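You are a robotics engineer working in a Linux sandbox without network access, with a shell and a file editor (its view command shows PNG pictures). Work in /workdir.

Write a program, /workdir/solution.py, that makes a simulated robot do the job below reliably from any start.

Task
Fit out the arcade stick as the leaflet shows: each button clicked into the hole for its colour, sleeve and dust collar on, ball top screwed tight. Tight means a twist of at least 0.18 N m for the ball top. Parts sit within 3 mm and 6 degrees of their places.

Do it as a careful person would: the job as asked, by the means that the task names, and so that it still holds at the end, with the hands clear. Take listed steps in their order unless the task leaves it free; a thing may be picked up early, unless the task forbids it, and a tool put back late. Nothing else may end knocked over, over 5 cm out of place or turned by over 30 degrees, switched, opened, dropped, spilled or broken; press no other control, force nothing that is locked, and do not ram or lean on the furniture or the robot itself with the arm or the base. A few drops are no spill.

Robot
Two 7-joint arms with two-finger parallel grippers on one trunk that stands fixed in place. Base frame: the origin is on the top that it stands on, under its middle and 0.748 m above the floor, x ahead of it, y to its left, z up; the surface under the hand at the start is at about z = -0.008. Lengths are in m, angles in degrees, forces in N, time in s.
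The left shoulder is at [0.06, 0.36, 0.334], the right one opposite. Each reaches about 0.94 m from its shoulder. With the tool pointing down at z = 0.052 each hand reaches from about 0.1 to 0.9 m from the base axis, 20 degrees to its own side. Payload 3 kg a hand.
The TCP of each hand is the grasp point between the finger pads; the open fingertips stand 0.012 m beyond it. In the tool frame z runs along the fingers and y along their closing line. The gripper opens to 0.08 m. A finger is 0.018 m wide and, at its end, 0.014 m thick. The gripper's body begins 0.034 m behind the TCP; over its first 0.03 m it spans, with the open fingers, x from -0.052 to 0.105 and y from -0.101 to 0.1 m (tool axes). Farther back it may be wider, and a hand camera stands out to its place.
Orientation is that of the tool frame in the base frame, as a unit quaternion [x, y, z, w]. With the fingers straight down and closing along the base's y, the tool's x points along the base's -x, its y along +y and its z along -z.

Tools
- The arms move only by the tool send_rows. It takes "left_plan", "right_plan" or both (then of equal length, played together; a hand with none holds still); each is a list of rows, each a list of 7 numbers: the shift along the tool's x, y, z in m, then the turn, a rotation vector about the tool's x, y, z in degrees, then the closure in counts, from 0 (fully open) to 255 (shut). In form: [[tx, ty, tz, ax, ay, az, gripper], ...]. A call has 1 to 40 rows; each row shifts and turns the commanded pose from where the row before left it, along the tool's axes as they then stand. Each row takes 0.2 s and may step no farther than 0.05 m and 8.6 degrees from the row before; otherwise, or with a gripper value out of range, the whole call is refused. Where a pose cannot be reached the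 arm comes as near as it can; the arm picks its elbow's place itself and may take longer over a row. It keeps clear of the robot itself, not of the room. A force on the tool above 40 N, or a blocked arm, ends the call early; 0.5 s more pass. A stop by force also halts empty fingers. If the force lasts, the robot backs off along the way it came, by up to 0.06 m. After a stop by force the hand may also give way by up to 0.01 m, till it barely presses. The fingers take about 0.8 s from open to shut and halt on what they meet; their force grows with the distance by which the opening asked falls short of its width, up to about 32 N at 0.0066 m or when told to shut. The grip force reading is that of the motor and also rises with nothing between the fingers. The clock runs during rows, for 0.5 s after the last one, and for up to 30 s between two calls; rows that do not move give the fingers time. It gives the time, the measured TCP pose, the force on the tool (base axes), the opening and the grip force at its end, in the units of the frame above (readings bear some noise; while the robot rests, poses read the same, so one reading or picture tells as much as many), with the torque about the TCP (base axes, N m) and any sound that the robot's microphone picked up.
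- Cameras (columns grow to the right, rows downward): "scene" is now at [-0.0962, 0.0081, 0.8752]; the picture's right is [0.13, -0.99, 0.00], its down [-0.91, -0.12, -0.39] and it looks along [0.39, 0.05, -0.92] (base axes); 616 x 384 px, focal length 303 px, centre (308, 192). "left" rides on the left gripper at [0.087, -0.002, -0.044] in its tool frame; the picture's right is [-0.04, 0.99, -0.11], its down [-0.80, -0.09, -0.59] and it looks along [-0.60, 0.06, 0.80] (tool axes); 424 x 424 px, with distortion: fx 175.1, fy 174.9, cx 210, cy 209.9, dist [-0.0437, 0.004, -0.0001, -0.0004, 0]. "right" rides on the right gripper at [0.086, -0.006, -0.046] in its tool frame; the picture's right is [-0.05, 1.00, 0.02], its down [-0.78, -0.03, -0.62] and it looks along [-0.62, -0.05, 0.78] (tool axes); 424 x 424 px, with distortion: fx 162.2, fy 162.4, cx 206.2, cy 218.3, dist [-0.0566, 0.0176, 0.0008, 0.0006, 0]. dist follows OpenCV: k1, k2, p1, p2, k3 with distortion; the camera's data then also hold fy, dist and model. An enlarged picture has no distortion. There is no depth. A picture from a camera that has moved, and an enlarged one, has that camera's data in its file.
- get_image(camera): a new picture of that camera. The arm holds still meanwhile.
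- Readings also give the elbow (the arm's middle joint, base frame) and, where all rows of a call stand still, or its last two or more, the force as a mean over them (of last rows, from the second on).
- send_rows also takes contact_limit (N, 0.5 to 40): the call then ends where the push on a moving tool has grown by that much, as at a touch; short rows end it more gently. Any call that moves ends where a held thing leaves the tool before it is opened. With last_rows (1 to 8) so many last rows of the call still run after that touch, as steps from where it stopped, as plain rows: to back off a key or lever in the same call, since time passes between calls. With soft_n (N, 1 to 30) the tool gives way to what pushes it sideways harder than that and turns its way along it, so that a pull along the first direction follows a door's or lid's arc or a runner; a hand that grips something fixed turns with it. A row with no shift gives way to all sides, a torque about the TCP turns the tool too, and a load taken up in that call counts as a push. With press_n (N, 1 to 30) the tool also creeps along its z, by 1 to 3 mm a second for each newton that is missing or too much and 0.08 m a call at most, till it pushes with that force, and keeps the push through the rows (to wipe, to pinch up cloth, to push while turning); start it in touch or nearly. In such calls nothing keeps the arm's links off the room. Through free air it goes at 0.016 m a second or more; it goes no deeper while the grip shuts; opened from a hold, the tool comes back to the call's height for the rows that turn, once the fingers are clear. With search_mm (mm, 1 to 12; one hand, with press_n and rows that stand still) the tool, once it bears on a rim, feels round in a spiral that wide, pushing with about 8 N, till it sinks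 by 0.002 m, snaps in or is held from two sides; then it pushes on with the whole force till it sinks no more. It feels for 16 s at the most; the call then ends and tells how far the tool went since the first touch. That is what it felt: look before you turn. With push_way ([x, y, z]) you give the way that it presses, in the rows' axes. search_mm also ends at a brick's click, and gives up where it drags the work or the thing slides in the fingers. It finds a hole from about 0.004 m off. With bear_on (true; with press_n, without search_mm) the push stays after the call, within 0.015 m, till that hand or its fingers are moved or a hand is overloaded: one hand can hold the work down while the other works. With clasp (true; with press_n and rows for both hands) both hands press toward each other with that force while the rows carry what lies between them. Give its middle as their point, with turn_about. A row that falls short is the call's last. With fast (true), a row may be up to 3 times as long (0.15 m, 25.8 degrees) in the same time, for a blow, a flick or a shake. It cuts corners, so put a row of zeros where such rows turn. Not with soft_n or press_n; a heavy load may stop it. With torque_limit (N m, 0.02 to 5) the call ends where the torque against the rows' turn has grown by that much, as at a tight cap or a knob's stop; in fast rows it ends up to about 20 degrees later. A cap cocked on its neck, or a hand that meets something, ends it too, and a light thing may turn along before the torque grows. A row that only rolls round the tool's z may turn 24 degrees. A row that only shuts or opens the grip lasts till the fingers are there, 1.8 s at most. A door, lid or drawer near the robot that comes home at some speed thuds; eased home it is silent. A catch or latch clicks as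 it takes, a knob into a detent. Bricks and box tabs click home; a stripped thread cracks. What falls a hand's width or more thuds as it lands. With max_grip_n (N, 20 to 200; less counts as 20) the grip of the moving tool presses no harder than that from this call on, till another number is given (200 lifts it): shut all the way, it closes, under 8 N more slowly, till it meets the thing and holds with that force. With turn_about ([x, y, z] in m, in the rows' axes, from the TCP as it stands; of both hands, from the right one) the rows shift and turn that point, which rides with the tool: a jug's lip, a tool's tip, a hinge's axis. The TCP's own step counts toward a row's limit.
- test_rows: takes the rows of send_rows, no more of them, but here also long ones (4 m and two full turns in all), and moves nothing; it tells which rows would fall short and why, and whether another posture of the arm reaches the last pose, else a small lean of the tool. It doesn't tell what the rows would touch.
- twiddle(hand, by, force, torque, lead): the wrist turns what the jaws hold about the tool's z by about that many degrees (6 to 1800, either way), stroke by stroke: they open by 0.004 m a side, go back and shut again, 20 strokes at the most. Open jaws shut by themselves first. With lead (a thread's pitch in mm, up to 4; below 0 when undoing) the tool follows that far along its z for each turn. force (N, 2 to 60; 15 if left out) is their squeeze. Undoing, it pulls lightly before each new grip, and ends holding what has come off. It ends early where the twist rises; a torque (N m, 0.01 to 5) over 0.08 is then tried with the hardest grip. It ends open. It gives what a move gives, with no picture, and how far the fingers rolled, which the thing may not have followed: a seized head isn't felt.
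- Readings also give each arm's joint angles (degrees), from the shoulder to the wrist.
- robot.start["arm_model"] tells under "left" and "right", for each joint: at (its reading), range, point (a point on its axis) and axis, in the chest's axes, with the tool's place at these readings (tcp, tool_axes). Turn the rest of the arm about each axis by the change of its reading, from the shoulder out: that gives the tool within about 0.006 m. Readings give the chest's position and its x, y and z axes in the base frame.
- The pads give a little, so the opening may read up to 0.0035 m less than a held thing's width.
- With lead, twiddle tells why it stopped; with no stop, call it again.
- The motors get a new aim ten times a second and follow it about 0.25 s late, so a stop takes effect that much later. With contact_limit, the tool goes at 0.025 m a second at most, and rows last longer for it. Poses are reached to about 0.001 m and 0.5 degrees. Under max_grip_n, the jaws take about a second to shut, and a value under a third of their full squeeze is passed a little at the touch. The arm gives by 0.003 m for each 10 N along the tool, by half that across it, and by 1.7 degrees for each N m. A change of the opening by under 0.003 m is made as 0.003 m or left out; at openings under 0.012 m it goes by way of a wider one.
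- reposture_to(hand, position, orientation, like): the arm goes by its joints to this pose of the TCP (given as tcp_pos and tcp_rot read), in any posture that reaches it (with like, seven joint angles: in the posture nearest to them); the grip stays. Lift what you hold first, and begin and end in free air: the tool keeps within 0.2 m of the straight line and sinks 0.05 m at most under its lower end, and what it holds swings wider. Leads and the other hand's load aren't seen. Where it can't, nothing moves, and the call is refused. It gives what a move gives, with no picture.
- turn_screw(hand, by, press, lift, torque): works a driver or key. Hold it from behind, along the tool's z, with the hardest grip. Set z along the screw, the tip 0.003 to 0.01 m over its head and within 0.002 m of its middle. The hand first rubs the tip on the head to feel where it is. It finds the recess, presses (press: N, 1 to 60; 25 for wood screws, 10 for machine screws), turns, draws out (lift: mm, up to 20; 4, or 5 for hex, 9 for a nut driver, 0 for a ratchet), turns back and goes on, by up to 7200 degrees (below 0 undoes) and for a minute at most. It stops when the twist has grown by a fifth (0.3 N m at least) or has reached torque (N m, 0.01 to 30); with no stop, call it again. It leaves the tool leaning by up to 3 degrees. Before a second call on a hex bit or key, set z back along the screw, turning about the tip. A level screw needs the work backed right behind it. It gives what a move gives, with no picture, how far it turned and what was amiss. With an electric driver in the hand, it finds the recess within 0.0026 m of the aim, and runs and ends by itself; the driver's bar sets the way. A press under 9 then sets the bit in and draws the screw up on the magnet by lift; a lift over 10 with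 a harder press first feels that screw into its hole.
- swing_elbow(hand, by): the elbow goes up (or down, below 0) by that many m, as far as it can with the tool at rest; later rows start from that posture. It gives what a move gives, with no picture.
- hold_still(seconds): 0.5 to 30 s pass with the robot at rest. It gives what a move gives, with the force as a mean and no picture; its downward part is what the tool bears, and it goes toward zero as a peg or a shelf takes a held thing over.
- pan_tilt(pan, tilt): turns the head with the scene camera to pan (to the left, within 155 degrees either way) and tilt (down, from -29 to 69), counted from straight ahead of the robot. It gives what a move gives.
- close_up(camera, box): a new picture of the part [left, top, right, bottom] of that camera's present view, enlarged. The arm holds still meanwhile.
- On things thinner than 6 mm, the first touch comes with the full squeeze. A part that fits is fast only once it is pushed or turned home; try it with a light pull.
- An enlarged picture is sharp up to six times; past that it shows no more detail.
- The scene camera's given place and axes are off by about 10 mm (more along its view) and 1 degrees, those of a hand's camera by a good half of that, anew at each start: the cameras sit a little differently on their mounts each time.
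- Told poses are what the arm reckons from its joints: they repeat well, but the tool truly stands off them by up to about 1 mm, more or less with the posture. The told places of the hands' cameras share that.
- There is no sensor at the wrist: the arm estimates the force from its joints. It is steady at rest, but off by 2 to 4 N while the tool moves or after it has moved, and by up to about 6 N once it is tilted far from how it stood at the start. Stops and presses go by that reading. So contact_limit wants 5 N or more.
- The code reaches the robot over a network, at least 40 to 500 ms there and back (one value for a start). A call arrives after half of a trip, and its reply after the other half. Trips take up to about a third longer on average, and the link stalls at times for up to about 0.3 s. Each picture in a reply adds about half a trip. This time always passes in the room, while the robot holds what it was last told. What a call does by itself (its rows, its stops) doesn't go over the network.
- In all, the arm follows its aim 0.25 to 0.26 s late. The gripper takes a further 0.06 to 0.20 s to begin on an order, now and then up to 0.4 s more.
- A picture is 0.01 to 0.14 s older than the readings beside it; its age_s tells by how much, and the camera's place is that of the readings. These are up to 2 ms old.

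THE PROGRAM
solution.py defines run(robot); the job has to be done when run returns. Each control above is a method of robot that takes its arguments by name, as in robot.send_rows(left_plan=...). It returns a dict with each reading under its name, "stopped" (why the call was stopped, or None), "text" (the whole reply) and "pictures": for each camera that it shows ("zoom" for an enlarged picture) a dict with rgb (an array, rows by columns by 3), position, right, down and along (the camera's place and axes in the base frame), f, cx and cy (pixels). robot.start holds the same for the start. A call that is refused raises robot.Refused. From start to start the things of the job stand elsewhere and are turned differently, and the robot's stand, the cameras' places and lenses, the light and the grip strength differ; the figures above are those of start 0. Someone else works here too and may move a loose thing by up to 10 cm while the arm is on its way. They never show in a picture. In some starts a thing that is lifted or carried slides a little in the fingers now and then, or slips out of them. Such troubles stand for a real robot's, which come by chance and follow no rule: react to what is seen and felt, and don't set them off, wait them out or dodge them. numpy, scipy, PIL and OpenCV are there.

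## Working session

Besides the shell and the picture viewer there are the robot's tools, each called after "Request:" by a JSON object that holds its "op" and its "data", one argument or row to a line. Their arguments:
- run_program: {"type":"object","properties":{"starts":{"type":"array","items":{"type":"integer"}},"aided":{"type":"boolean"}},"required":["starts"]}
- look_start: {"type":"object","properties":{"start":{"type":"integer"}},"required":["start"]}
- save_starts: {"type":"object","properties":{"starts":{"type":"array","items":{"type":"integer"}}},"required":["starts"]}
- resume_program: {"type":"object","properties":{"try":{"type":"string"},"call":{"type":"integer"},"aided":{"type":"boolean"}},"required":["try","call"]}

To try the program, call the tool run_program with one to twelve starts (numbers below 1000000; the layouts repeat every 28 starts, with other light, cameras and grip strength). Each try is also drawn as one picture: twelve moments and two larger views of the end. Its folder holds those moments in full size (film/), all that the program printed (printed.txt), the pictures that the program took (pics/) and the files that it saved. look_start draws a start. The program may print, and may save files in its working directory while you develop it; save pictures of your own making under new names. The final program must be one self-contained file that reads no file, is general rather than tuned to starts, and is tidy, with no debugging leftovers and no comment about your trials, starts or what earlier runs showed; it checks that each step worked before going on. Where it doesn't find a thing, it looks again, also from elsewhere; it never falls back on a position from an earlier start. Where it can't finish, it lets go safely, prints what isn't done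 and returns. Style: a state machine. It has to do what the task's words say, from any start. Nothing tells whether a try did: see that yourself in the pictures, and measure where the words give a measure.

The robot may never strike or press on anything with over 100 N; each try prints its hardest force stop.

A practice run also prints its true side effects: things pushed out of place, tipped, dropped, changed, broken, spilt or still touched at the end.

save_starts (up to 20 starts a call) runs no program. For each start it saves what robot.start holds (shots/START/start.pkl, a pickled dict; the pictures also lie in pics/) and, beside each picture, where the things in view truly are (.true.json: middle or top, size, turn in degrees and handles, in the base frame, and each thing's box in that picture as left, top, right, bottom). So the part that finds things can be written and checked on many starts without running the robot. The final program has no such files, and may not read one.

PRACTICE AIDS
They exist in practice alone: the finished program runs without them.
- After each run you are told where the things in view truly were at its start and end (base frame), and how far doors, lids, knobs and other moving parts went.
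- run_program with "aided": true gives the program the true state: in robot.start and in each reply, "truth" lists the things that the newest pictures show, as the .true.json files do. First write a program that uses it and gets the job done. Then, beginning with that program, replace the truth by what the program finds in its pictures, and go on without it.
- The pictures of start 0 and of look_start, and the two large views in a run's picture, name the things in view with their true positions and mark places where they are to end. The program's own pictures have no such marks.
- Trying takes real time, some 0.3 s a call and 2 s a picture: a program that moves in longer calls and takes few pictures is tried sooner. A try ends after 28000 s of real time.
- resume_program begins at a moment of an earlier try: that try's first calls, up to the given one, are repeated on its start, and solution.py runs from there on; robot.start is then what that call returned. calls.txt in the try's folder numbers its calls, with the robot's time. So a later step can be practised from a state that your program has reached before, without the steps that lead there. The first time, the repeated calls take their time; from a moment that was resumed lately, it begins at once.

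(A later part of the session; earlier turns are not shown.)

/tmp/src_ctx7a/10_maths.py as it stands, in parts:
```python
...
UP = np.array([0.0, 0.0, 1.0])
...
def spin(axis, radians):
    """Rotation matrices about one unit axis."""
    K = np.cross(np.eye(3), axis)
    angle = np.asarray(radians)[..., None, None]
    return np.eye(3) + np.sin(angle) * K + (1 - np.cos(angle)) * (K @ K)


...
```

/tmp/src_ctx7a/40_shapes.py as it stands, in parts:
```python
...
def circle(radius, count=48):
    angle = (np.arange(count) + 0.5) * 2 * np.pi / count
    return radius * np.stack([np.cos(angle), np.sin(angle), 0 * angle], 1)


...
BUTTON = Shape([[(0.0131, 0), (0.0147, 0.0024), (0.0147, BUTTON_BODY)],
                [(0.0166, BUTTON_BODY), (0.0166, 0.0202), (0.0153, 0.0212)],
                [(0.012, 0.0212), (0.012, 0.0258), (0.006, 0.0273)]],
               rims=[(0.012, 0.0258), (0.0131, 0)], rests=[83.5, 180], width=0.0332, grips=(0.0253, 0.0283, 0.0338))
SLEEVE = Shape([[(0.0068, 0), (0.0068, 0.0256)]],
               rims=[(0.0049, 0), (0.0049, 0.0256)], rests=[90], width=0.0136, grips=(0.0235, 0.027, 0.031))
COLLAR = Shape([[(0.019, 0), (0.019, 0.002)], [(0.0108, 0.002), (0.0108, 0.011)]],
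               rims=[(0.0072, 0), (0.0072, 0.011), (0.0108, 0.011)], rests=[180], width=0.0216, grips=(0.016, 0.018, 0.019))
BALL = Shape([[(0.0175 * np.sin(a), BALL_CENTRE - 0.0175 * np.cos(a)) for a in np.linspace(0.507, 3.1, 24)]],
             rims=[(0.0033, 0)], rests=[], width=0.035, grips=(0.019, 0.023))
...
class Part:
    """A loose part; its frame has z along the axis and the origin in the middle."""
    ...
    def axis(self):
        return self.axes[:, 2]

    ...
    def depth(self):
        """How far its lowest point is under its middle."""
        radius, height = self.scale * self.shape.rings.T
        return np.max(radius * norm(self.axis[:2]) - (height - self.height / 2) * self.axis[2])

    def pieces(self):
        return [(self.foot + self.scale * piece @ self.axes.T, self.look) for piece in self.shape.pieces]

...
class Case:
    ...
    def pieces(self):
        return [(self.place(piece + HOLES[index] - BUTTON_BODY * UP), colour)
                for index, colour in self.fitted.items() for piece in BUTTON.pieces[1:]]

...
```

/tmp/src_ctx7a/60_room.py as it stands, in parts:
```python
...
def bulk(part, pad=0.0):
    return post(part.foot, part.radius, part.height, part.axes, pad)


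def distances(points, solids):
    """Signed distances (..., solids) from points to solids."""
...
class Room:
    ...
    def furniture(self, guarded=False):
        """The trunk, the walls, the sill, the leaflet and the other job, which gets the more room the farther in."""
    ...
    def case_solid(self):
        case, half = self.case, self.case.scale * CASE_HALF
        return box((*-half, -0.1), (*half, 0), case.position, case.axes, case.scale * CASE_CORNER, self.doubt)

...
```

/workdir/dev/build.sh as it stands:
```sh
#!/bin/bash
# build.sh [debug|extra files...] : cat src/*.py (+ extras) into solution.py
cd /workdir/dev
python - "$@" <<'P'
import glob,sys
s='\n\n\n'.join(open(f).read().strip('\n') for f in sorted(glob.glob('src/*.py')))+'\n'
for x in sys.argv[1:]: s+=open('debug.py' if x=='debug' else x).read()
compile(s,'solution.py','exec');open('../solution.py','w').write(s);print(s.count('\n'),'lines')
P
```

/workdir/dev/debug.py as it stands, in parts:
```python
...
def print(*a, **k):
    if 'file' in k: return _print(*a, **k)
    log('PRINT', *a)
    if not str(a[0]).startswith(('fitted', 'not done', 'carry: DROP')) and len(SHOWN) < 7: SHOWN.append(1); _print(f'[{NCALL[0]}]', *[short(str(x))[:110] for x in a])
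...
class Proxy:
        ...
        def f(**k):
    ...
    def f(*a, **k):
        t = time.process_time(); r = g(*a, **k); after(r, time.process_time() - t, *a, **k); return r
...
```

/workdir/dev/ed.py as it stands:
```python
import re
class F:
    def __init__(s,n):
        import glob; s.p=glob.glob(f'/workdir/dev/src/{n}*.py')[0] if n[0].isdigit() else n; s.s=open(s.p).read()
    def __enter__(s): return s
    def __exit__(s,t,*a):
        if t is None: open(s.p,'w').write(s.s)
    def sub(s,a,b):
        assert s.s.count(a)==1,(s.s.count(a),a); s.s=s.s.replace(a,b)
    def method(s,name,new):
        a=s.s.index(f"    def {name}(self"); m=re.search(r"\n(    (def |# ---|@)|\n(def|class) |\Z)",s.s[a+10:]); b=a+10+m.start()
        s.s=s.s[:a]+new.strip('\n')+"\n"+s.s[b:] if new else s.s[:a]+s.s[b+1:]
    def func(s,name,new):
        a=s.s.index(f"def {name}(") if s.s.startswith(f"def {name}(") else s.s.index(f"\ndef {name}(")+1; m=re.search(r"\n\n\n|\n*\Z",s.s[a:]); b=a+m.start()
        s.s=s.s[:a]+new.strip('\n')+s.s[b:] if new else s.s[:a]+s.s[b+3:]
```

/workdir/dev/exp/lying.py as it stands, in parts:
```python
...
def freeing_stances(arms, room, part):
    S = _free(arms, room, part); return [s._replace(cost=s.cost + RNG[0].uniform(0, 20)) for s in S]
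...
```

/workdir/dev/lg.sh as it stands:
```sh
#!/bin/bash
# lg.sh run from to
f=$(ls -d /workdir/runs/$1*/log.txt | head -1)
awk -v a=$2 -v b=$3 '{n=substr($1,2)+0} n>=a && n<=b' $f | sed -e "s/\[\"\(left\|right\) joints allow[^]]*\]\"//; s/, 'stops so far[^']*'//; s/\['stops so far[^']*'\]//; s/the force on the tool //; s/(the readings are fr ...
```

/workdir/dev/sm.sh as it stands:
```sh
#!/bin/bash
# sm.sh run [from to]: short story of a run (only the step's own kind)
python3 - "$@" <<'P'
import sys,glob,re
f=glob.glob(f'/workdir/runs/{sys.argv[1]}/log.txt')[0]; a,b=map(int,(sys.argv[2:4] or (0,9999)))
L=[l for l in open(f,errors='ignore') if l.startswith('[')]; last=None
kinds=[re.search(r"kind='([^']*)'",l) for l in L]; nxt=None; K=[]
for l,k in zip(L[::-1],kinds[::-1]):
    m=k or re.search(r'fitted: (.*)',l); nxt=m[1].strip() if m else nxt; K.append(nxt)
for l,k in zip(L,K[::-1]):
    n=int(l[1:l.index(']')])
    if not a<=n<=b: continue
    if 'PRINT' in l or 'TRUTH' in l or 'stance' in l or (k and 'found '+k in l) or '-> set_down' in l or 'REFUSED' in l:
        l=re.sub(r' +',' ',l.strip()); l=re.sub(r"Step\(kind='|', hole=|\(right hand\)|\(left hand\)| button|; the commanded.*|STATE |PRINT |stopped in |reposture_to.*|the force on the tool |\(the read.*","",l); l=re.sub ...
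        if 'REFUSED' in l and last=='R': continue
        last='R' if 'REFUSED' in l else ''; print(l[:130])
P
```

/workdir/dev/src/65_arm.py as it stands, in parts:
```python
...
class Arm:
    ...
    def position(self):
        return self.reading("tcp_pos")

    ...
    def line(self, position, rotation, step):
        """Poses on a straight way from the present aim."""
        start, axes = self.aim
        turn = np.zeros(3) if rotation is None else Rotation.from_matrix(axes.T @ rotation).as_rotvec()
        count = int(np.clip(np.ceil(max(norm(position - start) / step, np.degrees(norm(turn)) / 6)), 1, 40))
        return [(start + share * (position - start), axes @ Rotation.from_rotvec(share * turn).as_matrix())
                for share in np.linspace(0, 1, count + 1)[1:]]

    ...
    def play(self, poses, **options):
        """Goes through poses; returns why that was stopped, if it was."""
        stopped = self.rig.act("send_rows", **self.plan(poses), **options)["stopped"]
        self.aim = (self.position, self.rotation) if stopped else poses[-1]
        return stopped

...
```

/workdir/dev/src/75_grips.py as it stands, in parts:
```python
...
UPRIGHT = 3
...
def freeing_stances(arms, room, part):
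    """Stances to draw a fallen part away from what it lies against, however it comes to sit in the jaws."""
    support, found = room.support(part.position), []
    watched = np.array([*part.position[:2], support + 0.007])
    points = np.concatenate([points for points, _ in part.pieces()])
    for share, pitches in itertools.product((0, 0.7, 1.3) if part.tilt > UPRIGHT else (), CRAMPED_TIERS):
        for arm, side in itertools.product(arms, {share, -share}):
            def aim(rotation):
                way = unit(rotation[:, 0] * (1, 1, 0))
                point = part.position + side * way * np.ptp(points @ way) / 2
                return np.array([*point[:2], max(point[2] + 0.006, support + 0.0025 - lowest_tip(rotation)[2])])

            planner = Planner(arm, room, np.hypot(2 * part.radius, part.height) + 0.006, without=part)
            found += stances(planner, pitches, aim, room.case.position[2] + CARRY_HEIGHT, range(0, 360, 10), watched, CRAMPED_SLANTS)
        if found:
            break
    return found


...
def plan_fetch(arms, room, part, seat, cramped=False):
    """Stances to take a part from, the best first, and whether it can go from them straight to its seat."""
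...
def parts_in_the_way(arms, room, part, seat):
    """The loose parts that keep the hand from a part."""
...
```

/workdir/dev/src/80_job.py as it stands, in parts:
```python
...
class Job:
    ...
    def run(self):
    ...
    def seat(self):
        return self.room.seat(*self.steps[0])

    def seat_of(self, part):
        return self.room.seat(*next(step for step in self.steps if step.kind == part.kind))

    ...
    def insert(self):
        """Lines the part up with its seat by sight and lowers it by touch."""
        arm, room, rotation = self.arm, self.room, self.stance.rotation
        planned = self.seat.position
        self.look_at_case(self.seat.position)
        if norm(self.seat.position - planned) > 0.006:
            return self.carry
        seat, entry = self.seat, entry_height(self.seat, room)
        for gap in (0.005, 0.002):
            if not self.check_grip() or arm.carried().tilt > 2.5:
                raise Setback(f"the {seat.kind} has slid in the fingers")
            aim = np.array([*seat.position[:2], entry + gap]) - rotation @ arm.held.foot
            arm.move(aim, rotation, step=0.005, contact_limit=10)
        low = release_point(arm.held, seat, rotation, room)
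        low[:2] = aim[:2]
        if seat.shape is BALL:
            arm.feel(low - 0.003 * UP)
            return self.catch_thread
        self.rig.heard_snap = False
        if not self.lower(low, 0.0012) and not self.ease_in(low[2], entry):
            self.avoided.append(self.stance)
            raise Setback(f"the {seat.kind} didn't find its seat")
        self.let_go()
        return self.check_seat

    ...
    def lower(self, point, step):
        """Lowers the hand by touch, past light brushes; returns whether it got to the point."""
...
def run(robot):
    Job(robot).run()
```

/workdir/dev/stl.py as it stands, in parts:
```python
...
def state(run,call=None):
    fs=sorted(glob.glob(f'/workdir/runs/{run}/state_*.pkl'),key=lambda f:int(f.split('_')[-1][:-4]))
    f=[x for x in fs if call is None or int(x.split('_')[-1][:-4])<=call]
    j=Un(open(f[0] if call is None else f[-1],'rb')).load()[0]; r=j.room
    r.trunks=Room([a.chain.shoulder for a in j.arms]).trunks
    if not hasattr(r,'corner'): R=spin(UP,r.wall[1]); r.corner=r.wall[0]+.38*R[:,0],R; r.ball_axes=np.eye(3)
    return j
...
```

Request:
{"op": "run_program", "data": {
  "starts": [6,8],
  "aided": true
}}

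```text
start 6: the program ran to its end; ended at 1295 s after 832 calls; force stops 0; side effects: none; picture: runs/038_start6/film.png
truly, at the start (base frame, m): arcade stick case middle [0.327, 0.036, 0.037], turned -102.0 degrees; dust collar middle [0.574, -0.076, 0.003], turned 129.0 degrees; red arcade button middle [0.234, -0.204, 0.01], turned -12.0 degrees; yellow arcade button middle [0.493, 0.045, 0.01], turned -59.0 degrees; green arcade button middle [0.179, 0.022, 0.01], turned 6.0 degrees; blue arcade button middle [0.292, 0.222, 0.01], turned -165.0 degrees; green arcade button middle [0.44, -0.222, 0.01], turned -175.0 degrees; blue arcade button middle [0.481, -0.009, 0.01], turned 38.0 degrees; red arcade button middle [0.288, -0.17, 0.01], turned 105.0 degrees; yellow arcade button middle [0.218, 0.272, 0.01], turned -92.0 degrees; ball top middle [0.45, 0.371, 0.013], turned -22.0 degrees; arcade stick leaflet middle [0.599, 0.269, 0.124], turned -95.0 degrees; dust filter middle [0.415, -0.308, 0.001], turned -78.0 degrees; white fan middle [0.402, -0.384, 0.005], turned -95.0 degrees; thumb nut middle [0.443, -0.439, 0.003], turned 51.0 degrees; dust filter middle [0.321, -0.292, 0.001], turned -111.0 degrees
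truly, at the end (base frame, m): arcade stick case middle [0.326, 0.038, 0.037], turned -101.0 degrees; shaft sleeve middle [0.343, 0.12, 0.057], turned 14.0 degrees; dust collar middle [0.342, 0.12, 0.05], turned 160.0 degrees; red arcade button middle [0.344, 0.036, 0.04], turned 48.0 degrees; yellow arcade button middle [0.493, 0.045, 0.01], turned -59.0 degrees; green arcade button middle [0.129, -0.012, 0.01], turned 6.0 degrees; blue arcade button middle [0.324, -0.073, 0.04], turned -170.0 degrees; green arcade button middle [0.342, -0.04, 0.04], turned -145.0 degrees; blue arcade button middle [0.481, -0.009, 0.01], turned 38.0 degrees; red arcade button middle [0.288, -0.17, 0.01], turned 105.0 degrees; yellow arcade button middle [0.349, -0.003, 0.04], turned -22.0 degrees; ball top middle [0.342, 0.12, 0.085], turned -151.0 degrees; second window handle middle [0.804, -0.133, 0.534], turned to 0.0 degrees (shut 0.0, open 90.0)
truly, parts that move: second window sash turns from 0 (shut) to 80 (open) degrees: 0 at the start, 0 to 0 on the way, 0 at the end; second window handle turns from 0 (shut) to 90 (open) degrees: 0 at the start, 0 to 0 on the way, 0 at the end
[141] insert: the green button didn't find its seat
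[151] insert: the green button has slid in the fingers
[317] check_seat: the collar isn't seen in its seat
[724] SKIPPED Step
left [] real 922 s cpu 126

start 8: the program ran to its end; ended at 1462 s after 1018 calls; force stops 0; side effects: none; picture: runs/038_start8/film.png
truly, at the start (base frame, m): arcade stick case middle [0.294, 0.173, 0.033], turned -89.0 degrees; shaft sleeve middle [0.483, 0.101, 0.004], turned 87.0 degrees; dust collar middle [0.498, -0.021, -0.004], turned -119.0 degrees; green arcade button middle [0.418, 0.144, 0.005], turned 32.0 degrees; red arcade button middle [0.103, 0.185, 0.005], turned 158.0 degrees; yellow arcade button middle [0.386, -0.06, 0.005], turned -133.0 degrees; blue arcade button middle [0.071, -0.06, 0.005], turned 34.0 degrees; yellow arcade button middle [0.311, -0.165, 0.005], turned -169.0 degrees; blue arcade button middle [0.285, 0.372, 0.005], turned -88.0 degrees; green arcade button middle [0.403, -0.139, 0.005], turned 149.0 degrees; red arcade button middle [0.035, 0.167, 0.005], turned -27.0 degrees; ball top middle [0.193, -0.063, 0.007], turned 28.0 degrees; arcade stick leaflet middle [0.61, 0.242, 0.116], turned -93.0 degrees; dust filter middle [0.424, -0.29, -0.005], turned -132.0 degrees; white fan middle [0.472, -0.365, -0.002], turned -69.0 degrees
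truly, at the end (base frame, m): arcade stick case middle [0.294, 0.173, 0.033], turned -89.0 degrees; shaft sleeve middle [0.292, 0.261, 0.054], turned 90.0 degrees; dust collar middle [0.292, 0.261, 0.046], turned -132.0 degrees; green arcade button middle [0.418, 0.144, 0.005], turned 32.0 degrees; red arcade button middle [0.101, 0.162, 0.007], turned 175.0 degrees; yellow arcade button middle [0.328, 0.097, 0.036], turned -179.0 degrees; blue arcade button middle [0.071, -0.06, 0.005], turned 34.0 degrees; yellow arcade button middle [0.311, -0.165, 0.005], turned -169.0 degrees; blue arcade button middle [0.318, 0.059, 0.036], turned -87.0 degrees; green arcade button middle [0.313, 0.176, 0.036], turned -125.0 degrees; red arcade button middle [0.327, 0.137, 0.036], turned -68.0 degrees; ball top middle [0.291, 0.261, 0.083], turned 58.0 degrees
truly, parts that move: second window sash turns from 0 (shut) to 80 (open) degrees: 0 at the start, 0 to 0 on the way, 0 at the end
[144] set_down: row 1 : the held thing left the tool
[250] insert: the green button didn't find its seat
[330] check_seat: the collar isn't seen in its seat
[832] SKIPPED Step
[870] catch_thread: the thread hasn't caught
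left [] real 1070 s cpu 123
```

```bash
cd /workdir/dev && for r in 038_start6 038_start8; do ./sm.sh $r | grep -v "found\|stance" | cut -c1-110 | awk '{k=$0; sub(/^\[[0-9]+\] /,"",k); if(k!=p)print; p=k}' | head -40; done; ./lg.sh 038_start6 306 345 170 | grep -v best_of | grep -v "found.*button"
```

```text
[83] miss [0.7 1.9 0. ]
[100] fitted: blue
[117] miss [-2.1 -0.5 0. ]
[141] eased False
[141] insert: the green didn't find its seat
[151] insert: the green has slid in the fingers
[177] fitted: green
[195] miss [1.2 0.1 0. ]
[204] eased True
[218] fitted: yellow
[239] miss [ 1.9 -0.3 0. ]
[244] eased True
[259] fitted: red
[280] miss [-1.3 -0.4 0. ]
[286] eased True
[289] fitted: sleeve
[308] miss [-2.3 -0.7 0. ]
[314] eased True
[317] check_seat: the collar isn't seen in its seat
[331] TRUTH [('dust c', [345, 119, 71], 29)] plate 45
[540] TRUTH [('dust c', [345, 119, 71], 29)] plate 44
[724] SKIPPED collarNone)
[746] miss [-1.1 -0. 0. ]
[830] fitted: ball top
[76] miss [1. 0.1 0. ]
[94] fitted: blue
[111] miss [-1.2 0.8 0. ]
[117] eased True
[133] fitted: yellow
[143] -> set_down cpu 0.0
[144] set_down: row 1 : the held thing left the tool
[159] TRUTH [('red ar', [101, 162, 7.0], 84), ('red ar', [35, 167, 5.0], 0)] plate 41
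[177] miss [-1.2 -0.6 0. ]
[194] eased True
[209] fitted: red
[226] miss [-0.8 -1.8 0. ]
[250] eased False
[250] insert: the green didn't find its seat
[278] fitted: green
[295] miss [ 1.5 -1.2 0. ]
[301] eased True
[304] fitted: sleeve
[321] miss [-0.2 -2.6 0. ]
[327] eased True
[330] check_seat: the collar isn't seen in its seat
[345] TRUTH [('dust c', [292, 264, 69], 29)] plate 41
[832] SKIPPED collarNone)
[860] miss [1.7 1.4 0. ]
[870] catch_thread: the thread hasn't caught
[871] -> set_down cpu 0.1
[917] inspected ['ball top [420 -60 6.5] tilt 0.0 s 1.00 err [-47 -67 -0.5] truetilt 0']
[1014] fitted: ball top
[306] fit check_grip collar [343.9 117.4 110.5] tilt 0.1 s 0.88 err [-0.1 0.4 -0.5] truetilt 0 moved [0.2 0.3 0.2]
[306] fit check_grip collar [343.8 117.5 110.4] tilt 0.6 s 0.88 err [-0.2 0.5 -0.6] truetilt 0 moved [0. 0.3 0.3]
[307] . send r 5 {'contact_limit': 10} t 395.9 [342.6 117.7 98.4] F [-0.4 -1.6 0.5] Mz 0.06 op 0.0192 
[308] fit check_grip collar [344. 117.6 87.5] tilt 0.1 s 0.76 err [0. 0.6 0.5] truetilt 0 moved [ 0.2 -0.4 -0. ]
[308] fit check_grip collar [344. 117.6 87.4] tilt 0.7 s 0.77 err [-0. 0.6 0.4] truetilt 0 moved [ 0.2 -0.4 0. ]
[308] PRINT miss [-2.3 -0.7 0. ]
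[309] . send r 1 {'contact_limit': 10} t 396.9 [344.4 118.8 95.3] F [-0.6 -1.4 0.4] Mz 0.03 op 0.0192 
[310] . send r 28 {'contact_limit': 6} t 400.0 [344.4 118.8 85.2] F [ 2. -1.3 -0.5] Mz 0.01 op 0.0192 row 12 : changed by as much as was asked 
[311] . send r 20 {'contact_limit': 6} t 401.4 [344.6 119.2 85.2] F [ 1.6 -1. 0. ] Mz 0.0 op 0.0192 row 4 : changed by as much as was asked 
[312] . send r 2 t 402.4 [344.6 119. 86.2] F [ 1.4 0. -0.7] Mz 0.0 op 0.0192 
[313] . send r 21 {'contact_limit': 6} t 403.8 [344.7 119.4 85.2] F [0.3 0. 0.5] Mz -0.04 op 0.0192 row 4 : changed by as much as was asked 
[314] . send r 20 {'contact_limit': 6} t 405.2 [344.9 119.8 85.2] F [0.1 0. 0.5] Mz -0.06 op 0.0192 row 4 : changed by as much as was asked 
[314] PRINT eased True
[315] . send r 2 t 406.8 [344.9 119.8 85.1] F [ 0.2 -0.1 -0.3] Mz -0.06 op 0.0272 
[316] . send r 4 t 408.2 [342.1 117.5 121.1] F [ 0.7 -1.5 -1.5] Mz -0.03 op 0.0272 
[316] STATE -> check_seat cpu 0.1
[317] fit is_seated collar [343.2 116.9 51.8] tilt 0.2 s 0.09 err [ -1.8 -2.1 -19.2] truetilt 29 moved [-0.5 -0.6 1.9]
[317] PRINT check_seat: the collar isn't seen in its seat
[318] . send r 2 t 409.4 [342.1 117.4 120.8] F [ 0.7 -1.5 -1.5] Mz -0.03 op 0.0272 
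[319] . send r 1 t 410.1 [342.2 117.4 120.8] F [ 0.7 -1.5 -1.5] Mz -0.03 op 0.0272 
[320] . repo r 0 t 412.1 [507.5 -73.7 351.4] F [ 0.7 -0.8 -2. ] Mz -0.06 op 0.0272 [ 25 -4 8 120 0 63 -35] 
[321] . repo r 0 t 414.1 [ 449.9 -280.2 550.5] F [-0.2 0.2 -0.8] Mz 0.05 op 0.0272 [ -8 -28 14 114 6 94 5] 
[331] fit follow_case case s 1.00 moved [-0. -0. 0.] 0.12
[331] found ball top [449. 373.8 12.6] tilt 0.0 s 0.78 err [-1. 2.8 -0.4] truetilt 0
[331] TRUTH [('dust c', [345.0, 119.0, 71.0], 29)] plate 45
[331] STATE -> review_seat cpu 3.7
[332] . repo r 0 t 421.4 [503.3 -76.3 351.4] F [-0.6 -2.7 -2. ] Mz 0.04 op 0.0272 [ 19 -5 14 121 0 64 12] 
[333] . repo r 0 t 423.1 [336.1 110.7 124.2] F [-0.1 -1.8 -1.1] Mz 0.14 op 0.0272 [ 48 19 11 128 -6 33 19] 
[334] . send r 2 t 425.2 [336.4 110.4 124.3] F [-0.1 -1.7 -1.3] Mz 0.12 op 0.0798 
[336] fit look_at_case case s 1.00 moved [ 0.1 -1.6 0. ] 0.04
[336] fit is_seated collar [343.3 117.4 50.1] tilt 0.1 s 0.13 err [ -1.7 -1.6 -20.9] truetilt 29 moved [-0. 0.1 0.2]
[337] . repo r 0 t 427.4 [503.2 -75.3 351.1] F [ 0.9 -0.9 -1.5] Mz 0.13 op 0.0798 [ 19 -4 14 121 0 64 12] 
[338] . repo r 0 t 429.0 [ 450.2 -279.9 549.6] F [ 0.2 -0.3 -1. ] Mz 0.14 op 0.0798 [ -8 -28 14 114 7 93 5] 
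[339] . repo l 0 t 430.6 [432.7 125.5 426. ] F [ 0. 0.7 -0.9] Mz 0.21 op 0.0 [-16 -30 38 128 24 76 -12] 
[340] . repo l 0 t 432.0 [387.9 67.6 270.2] F [ 0. -0.3 0.1] Mz 0.16 op 0.0 [-24 -31 61 143 41 58 -28] 
[341] . repo l 0 t 433.6 [335.3 124.7 125.5] F [ 0.7 -0.8 -0.2] Mz 0.17 op 0.0 [-35 -33 88 158 59 40 -46] 
[342] . send l 2 t 435.2 [335.4 124.5 125.5] F [ 0.7 -0.6 -0.1] Mz 0.17 op 0.0795 
[344] fit look_at_case case s 0.99 moved [-0.3 1.3 -0.1] 0.15
[344] fit is_seated collar [343.1 118.4 49.3] tilt 0.1 s 0.29 err [ -1.9 -0.6 -21.7] truetilt 29 moved [-0.2 -0.2 -0.5]
[345] . repo l 0 t 437.2 [392.6 72.6 265.1] F [0.3 0.5 0.7] Mz 0.0 op 0.0795 [-25 -30 62 144 40 57 -28] 
```

```bash
cd /workdir/dev && python - <<'P'
from ed import *
with F('80') as f:
    f.sub("self.ease_in(low[2], entry)","self.ease_in(low[2])")
    f.method('ease_in','''
    def ease_in(self, level):
        """Lowers a stuck part from where the rim has pushed it, then from round there; returns whether it went in."""
        arm = self.arm
        for start in arm.position + np.vstack([0 * UP, circle(0.001, 6)]):
            arm.play(arm.line(start + 0.001 * UP, None, 0.001))
            if self.lower(np.array([*start[:2], level]), 0.0012):
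                return True
        return False
''')
P
cat > t_mc.py <<'P'
from stl import *
from multiprocessing import Pool
def one(run):
    j=state(run); room=j.room; rng=np.random.default_rng(int(run.split('start')[1])); out=[]; parts=list(room.parts)
    for step in list(j.steps):
        c=[p for p in parts if p.kind==step.kind]
        if not c: continue
        p=c[0]; parts.remove(p)
        for rep in range(1 if p.shape is BUTTON else 2):
            tilt={BUTTON:rng.choice([0,83.5,83.5,180]),SLEEVE:rng.choice([0,90,90]),COLLAR:0,BALL:0}[p.shape]
            q=Part(p.kind,p.scale,p.position,spin(UP,rng.uniform(0,7))@spin([0,1,0],np.radians(tilt))); q.position[2]=room.table+q.depth()
            to=q.position+(rng.uniform(0,.6)*(room.seat(*step).position-p.position)+rng.normal(size=3)*.045)*(1,1,0); S=room.trunks[False]+[room.case_solid()]+[bulk(x) for x in parts]
            pts=np.concatenate([x for x,_ in q.pieces()])[::4]-q.position
            for pos in np.linspace(q.position,to,100):
                if distances(pts+pos,S).min()<0: break
                q.position=pos
            room.parts=parts+[q]; seat=room.seat(*step)
            how='take' if plan_fetch(j.arms,room,q,seat)[0] else 'clear' if any(plan_fetch(j.arms,room,o,j.seat_of(o))[0] for o in parts_in_the_way(j.arms,room,q,seat)) else 'free' if freeing_stances(j.arms,room,q) else 'NONE'
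            out.append((how,run[4:],q.kind,float(tilt),(q.position*1e3).round().astype(int).tolist()[:2],q.axis.round(1).tolist()[:2],int(distances(pts+q.position,room.furniture()+[room.case_solid()]).min(0).argmin()),round(float(distances(pts+q.position,room.furniture()+[room.case_solid()]).min())*1e3)))
            if how=='NONE': pickle.dump((run,step[:],[(x.kind,x.scale,x.position,x.axes) for x in room.parts]),open(f'/tmp/none_{run}_{len(out)}.pkl','wb'))
    return out
if __name__=='__main__':
    os.system('rm -f /tmp/none_*')
    runs=[os.path.basename(p) for p in sorted(glob.glob('/workdir/runs/03[458]_*'))]+['037_start3','033_start22','033_start9','032_start7']
    O=sum(Pool(2).map(one,runs),[]); print(Counter(o[0] for o in O))
    for o in O:
        if o[0]=='NONE': print(*o[1:])
P
time OMP_NUM_THREADS=1 python t_mc.py; grep -c "left the tool\|left the fingers" ../runs/03[4578]_*/printed.txt ../runs/02[25]_*/printed.txt | sed 's/.*runs.//; s/.printed.txt//' | tr '\n' ' '
```

```text
Counter({'take': 181, 'free': 44, 'NONE': 12, 'clear': 11})
start10 blue button 83.5 [177, 264] [0.5, -0.8] 4 2
start25 red button 83.5 [526, 98] [0.7, -0.7] 15 -31
start1 sleeve 0.0 [260, 42] [0.0, 0.0] 20 4
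start2 sleeve 0.0 [105, 78] [0.0, 0.0] 20 2
start2 sleeve 90.0 [98, 62] [0.9, 0.5] 20 0
start23 sleeve 0.0 [57, 250] [0.0, 0.0] 4 1
start5 sleeve 0.0 [339, 43] [0.0, 0.0] 20 0
start6 yellow button 83.5 [549, 103] [0.7, -0.7] 15 -50
start8 sleeve 0.0 [587, 147] [0.0, 0.0] 15 -62
start9 collar 0.0 [518, 119] [0.0, 0.0] 15 -33
start7 sleeve 90.0 [166, -281] [1.0, -0.2] 8 -5
start7 sleeve 0.0 [166, -281] [0.0, 0.0] 8 -5
034_start0:0 034_start10:0 034_start25:1 034_start4:0 035_start1:0 035_start13:1 035_start14:0 035_start15:0 035_start2:0 035_start21:0 035_start23:2 035_start5:1 037_start2:0 037_start3:0 038_start6:0 038_start8:1 022_start0:0 022_start1:0 022_start2:0 022_start4:0 022_start5:0 022_start6:0 025_start0:1 025_start1:1 025_start2:0 025_start4:0 
real	2m52.574s
user	5m6.429s
sys	0m4.725s
```

```bash
cd /workdir/dev && python - <<'P'
from ed import *
with F('75') as f:
    f.sub("(0, 0.7, 1.3) if part.tilt > UPRIGHT else ()","(0, 0.7, 1.3)")
P
./lg.sh 037_start2 512 520 170 | grep -v best_of | tail -12; ./build.sh debug
```

```text
[513] . send r 1 {'contact_limit': 10} t 833.6 [348.1 76.8 102.8] F [ 0.2 -1.3 2.3] Mz 0.0 op 0.0127 
[514] . send r 30 {'contact_limit': 6} t 840.2 [348. 77.2 67.7] F [ 0.9 -0.4 1.3] Mz 0.02 op 0.0127 
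[515] . send r 2 t 841.4 [348. 77.2 67.7] F [ 1.4 -0.3 1.2] Mz 0.03 op 0.0206 
[516] . send r 7 t 843.3 [347.8 76.9 128.8] F [ 0.6 -0.7 -2.4] Mz -0.09 op 0.0206 
[516] STATE -> check_seat cpu 0.1
[517] fit is_seated sleeve [347.8 76.9 55.5] tilt 0.0 s 0.90 moved [ 0.1 0.1 -0.5]
[517] STATE -> tick_off cpu 0.0
[517] PRINT fitted: sleeve
[517] STATE -> choose cpu 0.0
[517] STATE -> finish cpu 0.0
[518] . repo r 0 t 845.0 [ 516.1 -121.9 322.3] F [ 0.5 0.9 -1. ] Mz -0.02 op 0.0206 [ -5 -4 35 123 -10 64 9] 
[519] . repo r 0 t 846.6 [ 449.5 -279.6 550. ] F [ 2. 0.4 -0.3] Mz -0.11 op 0.0206 [ -8 -28 14 114 6 93 5] 
2213 lines
```

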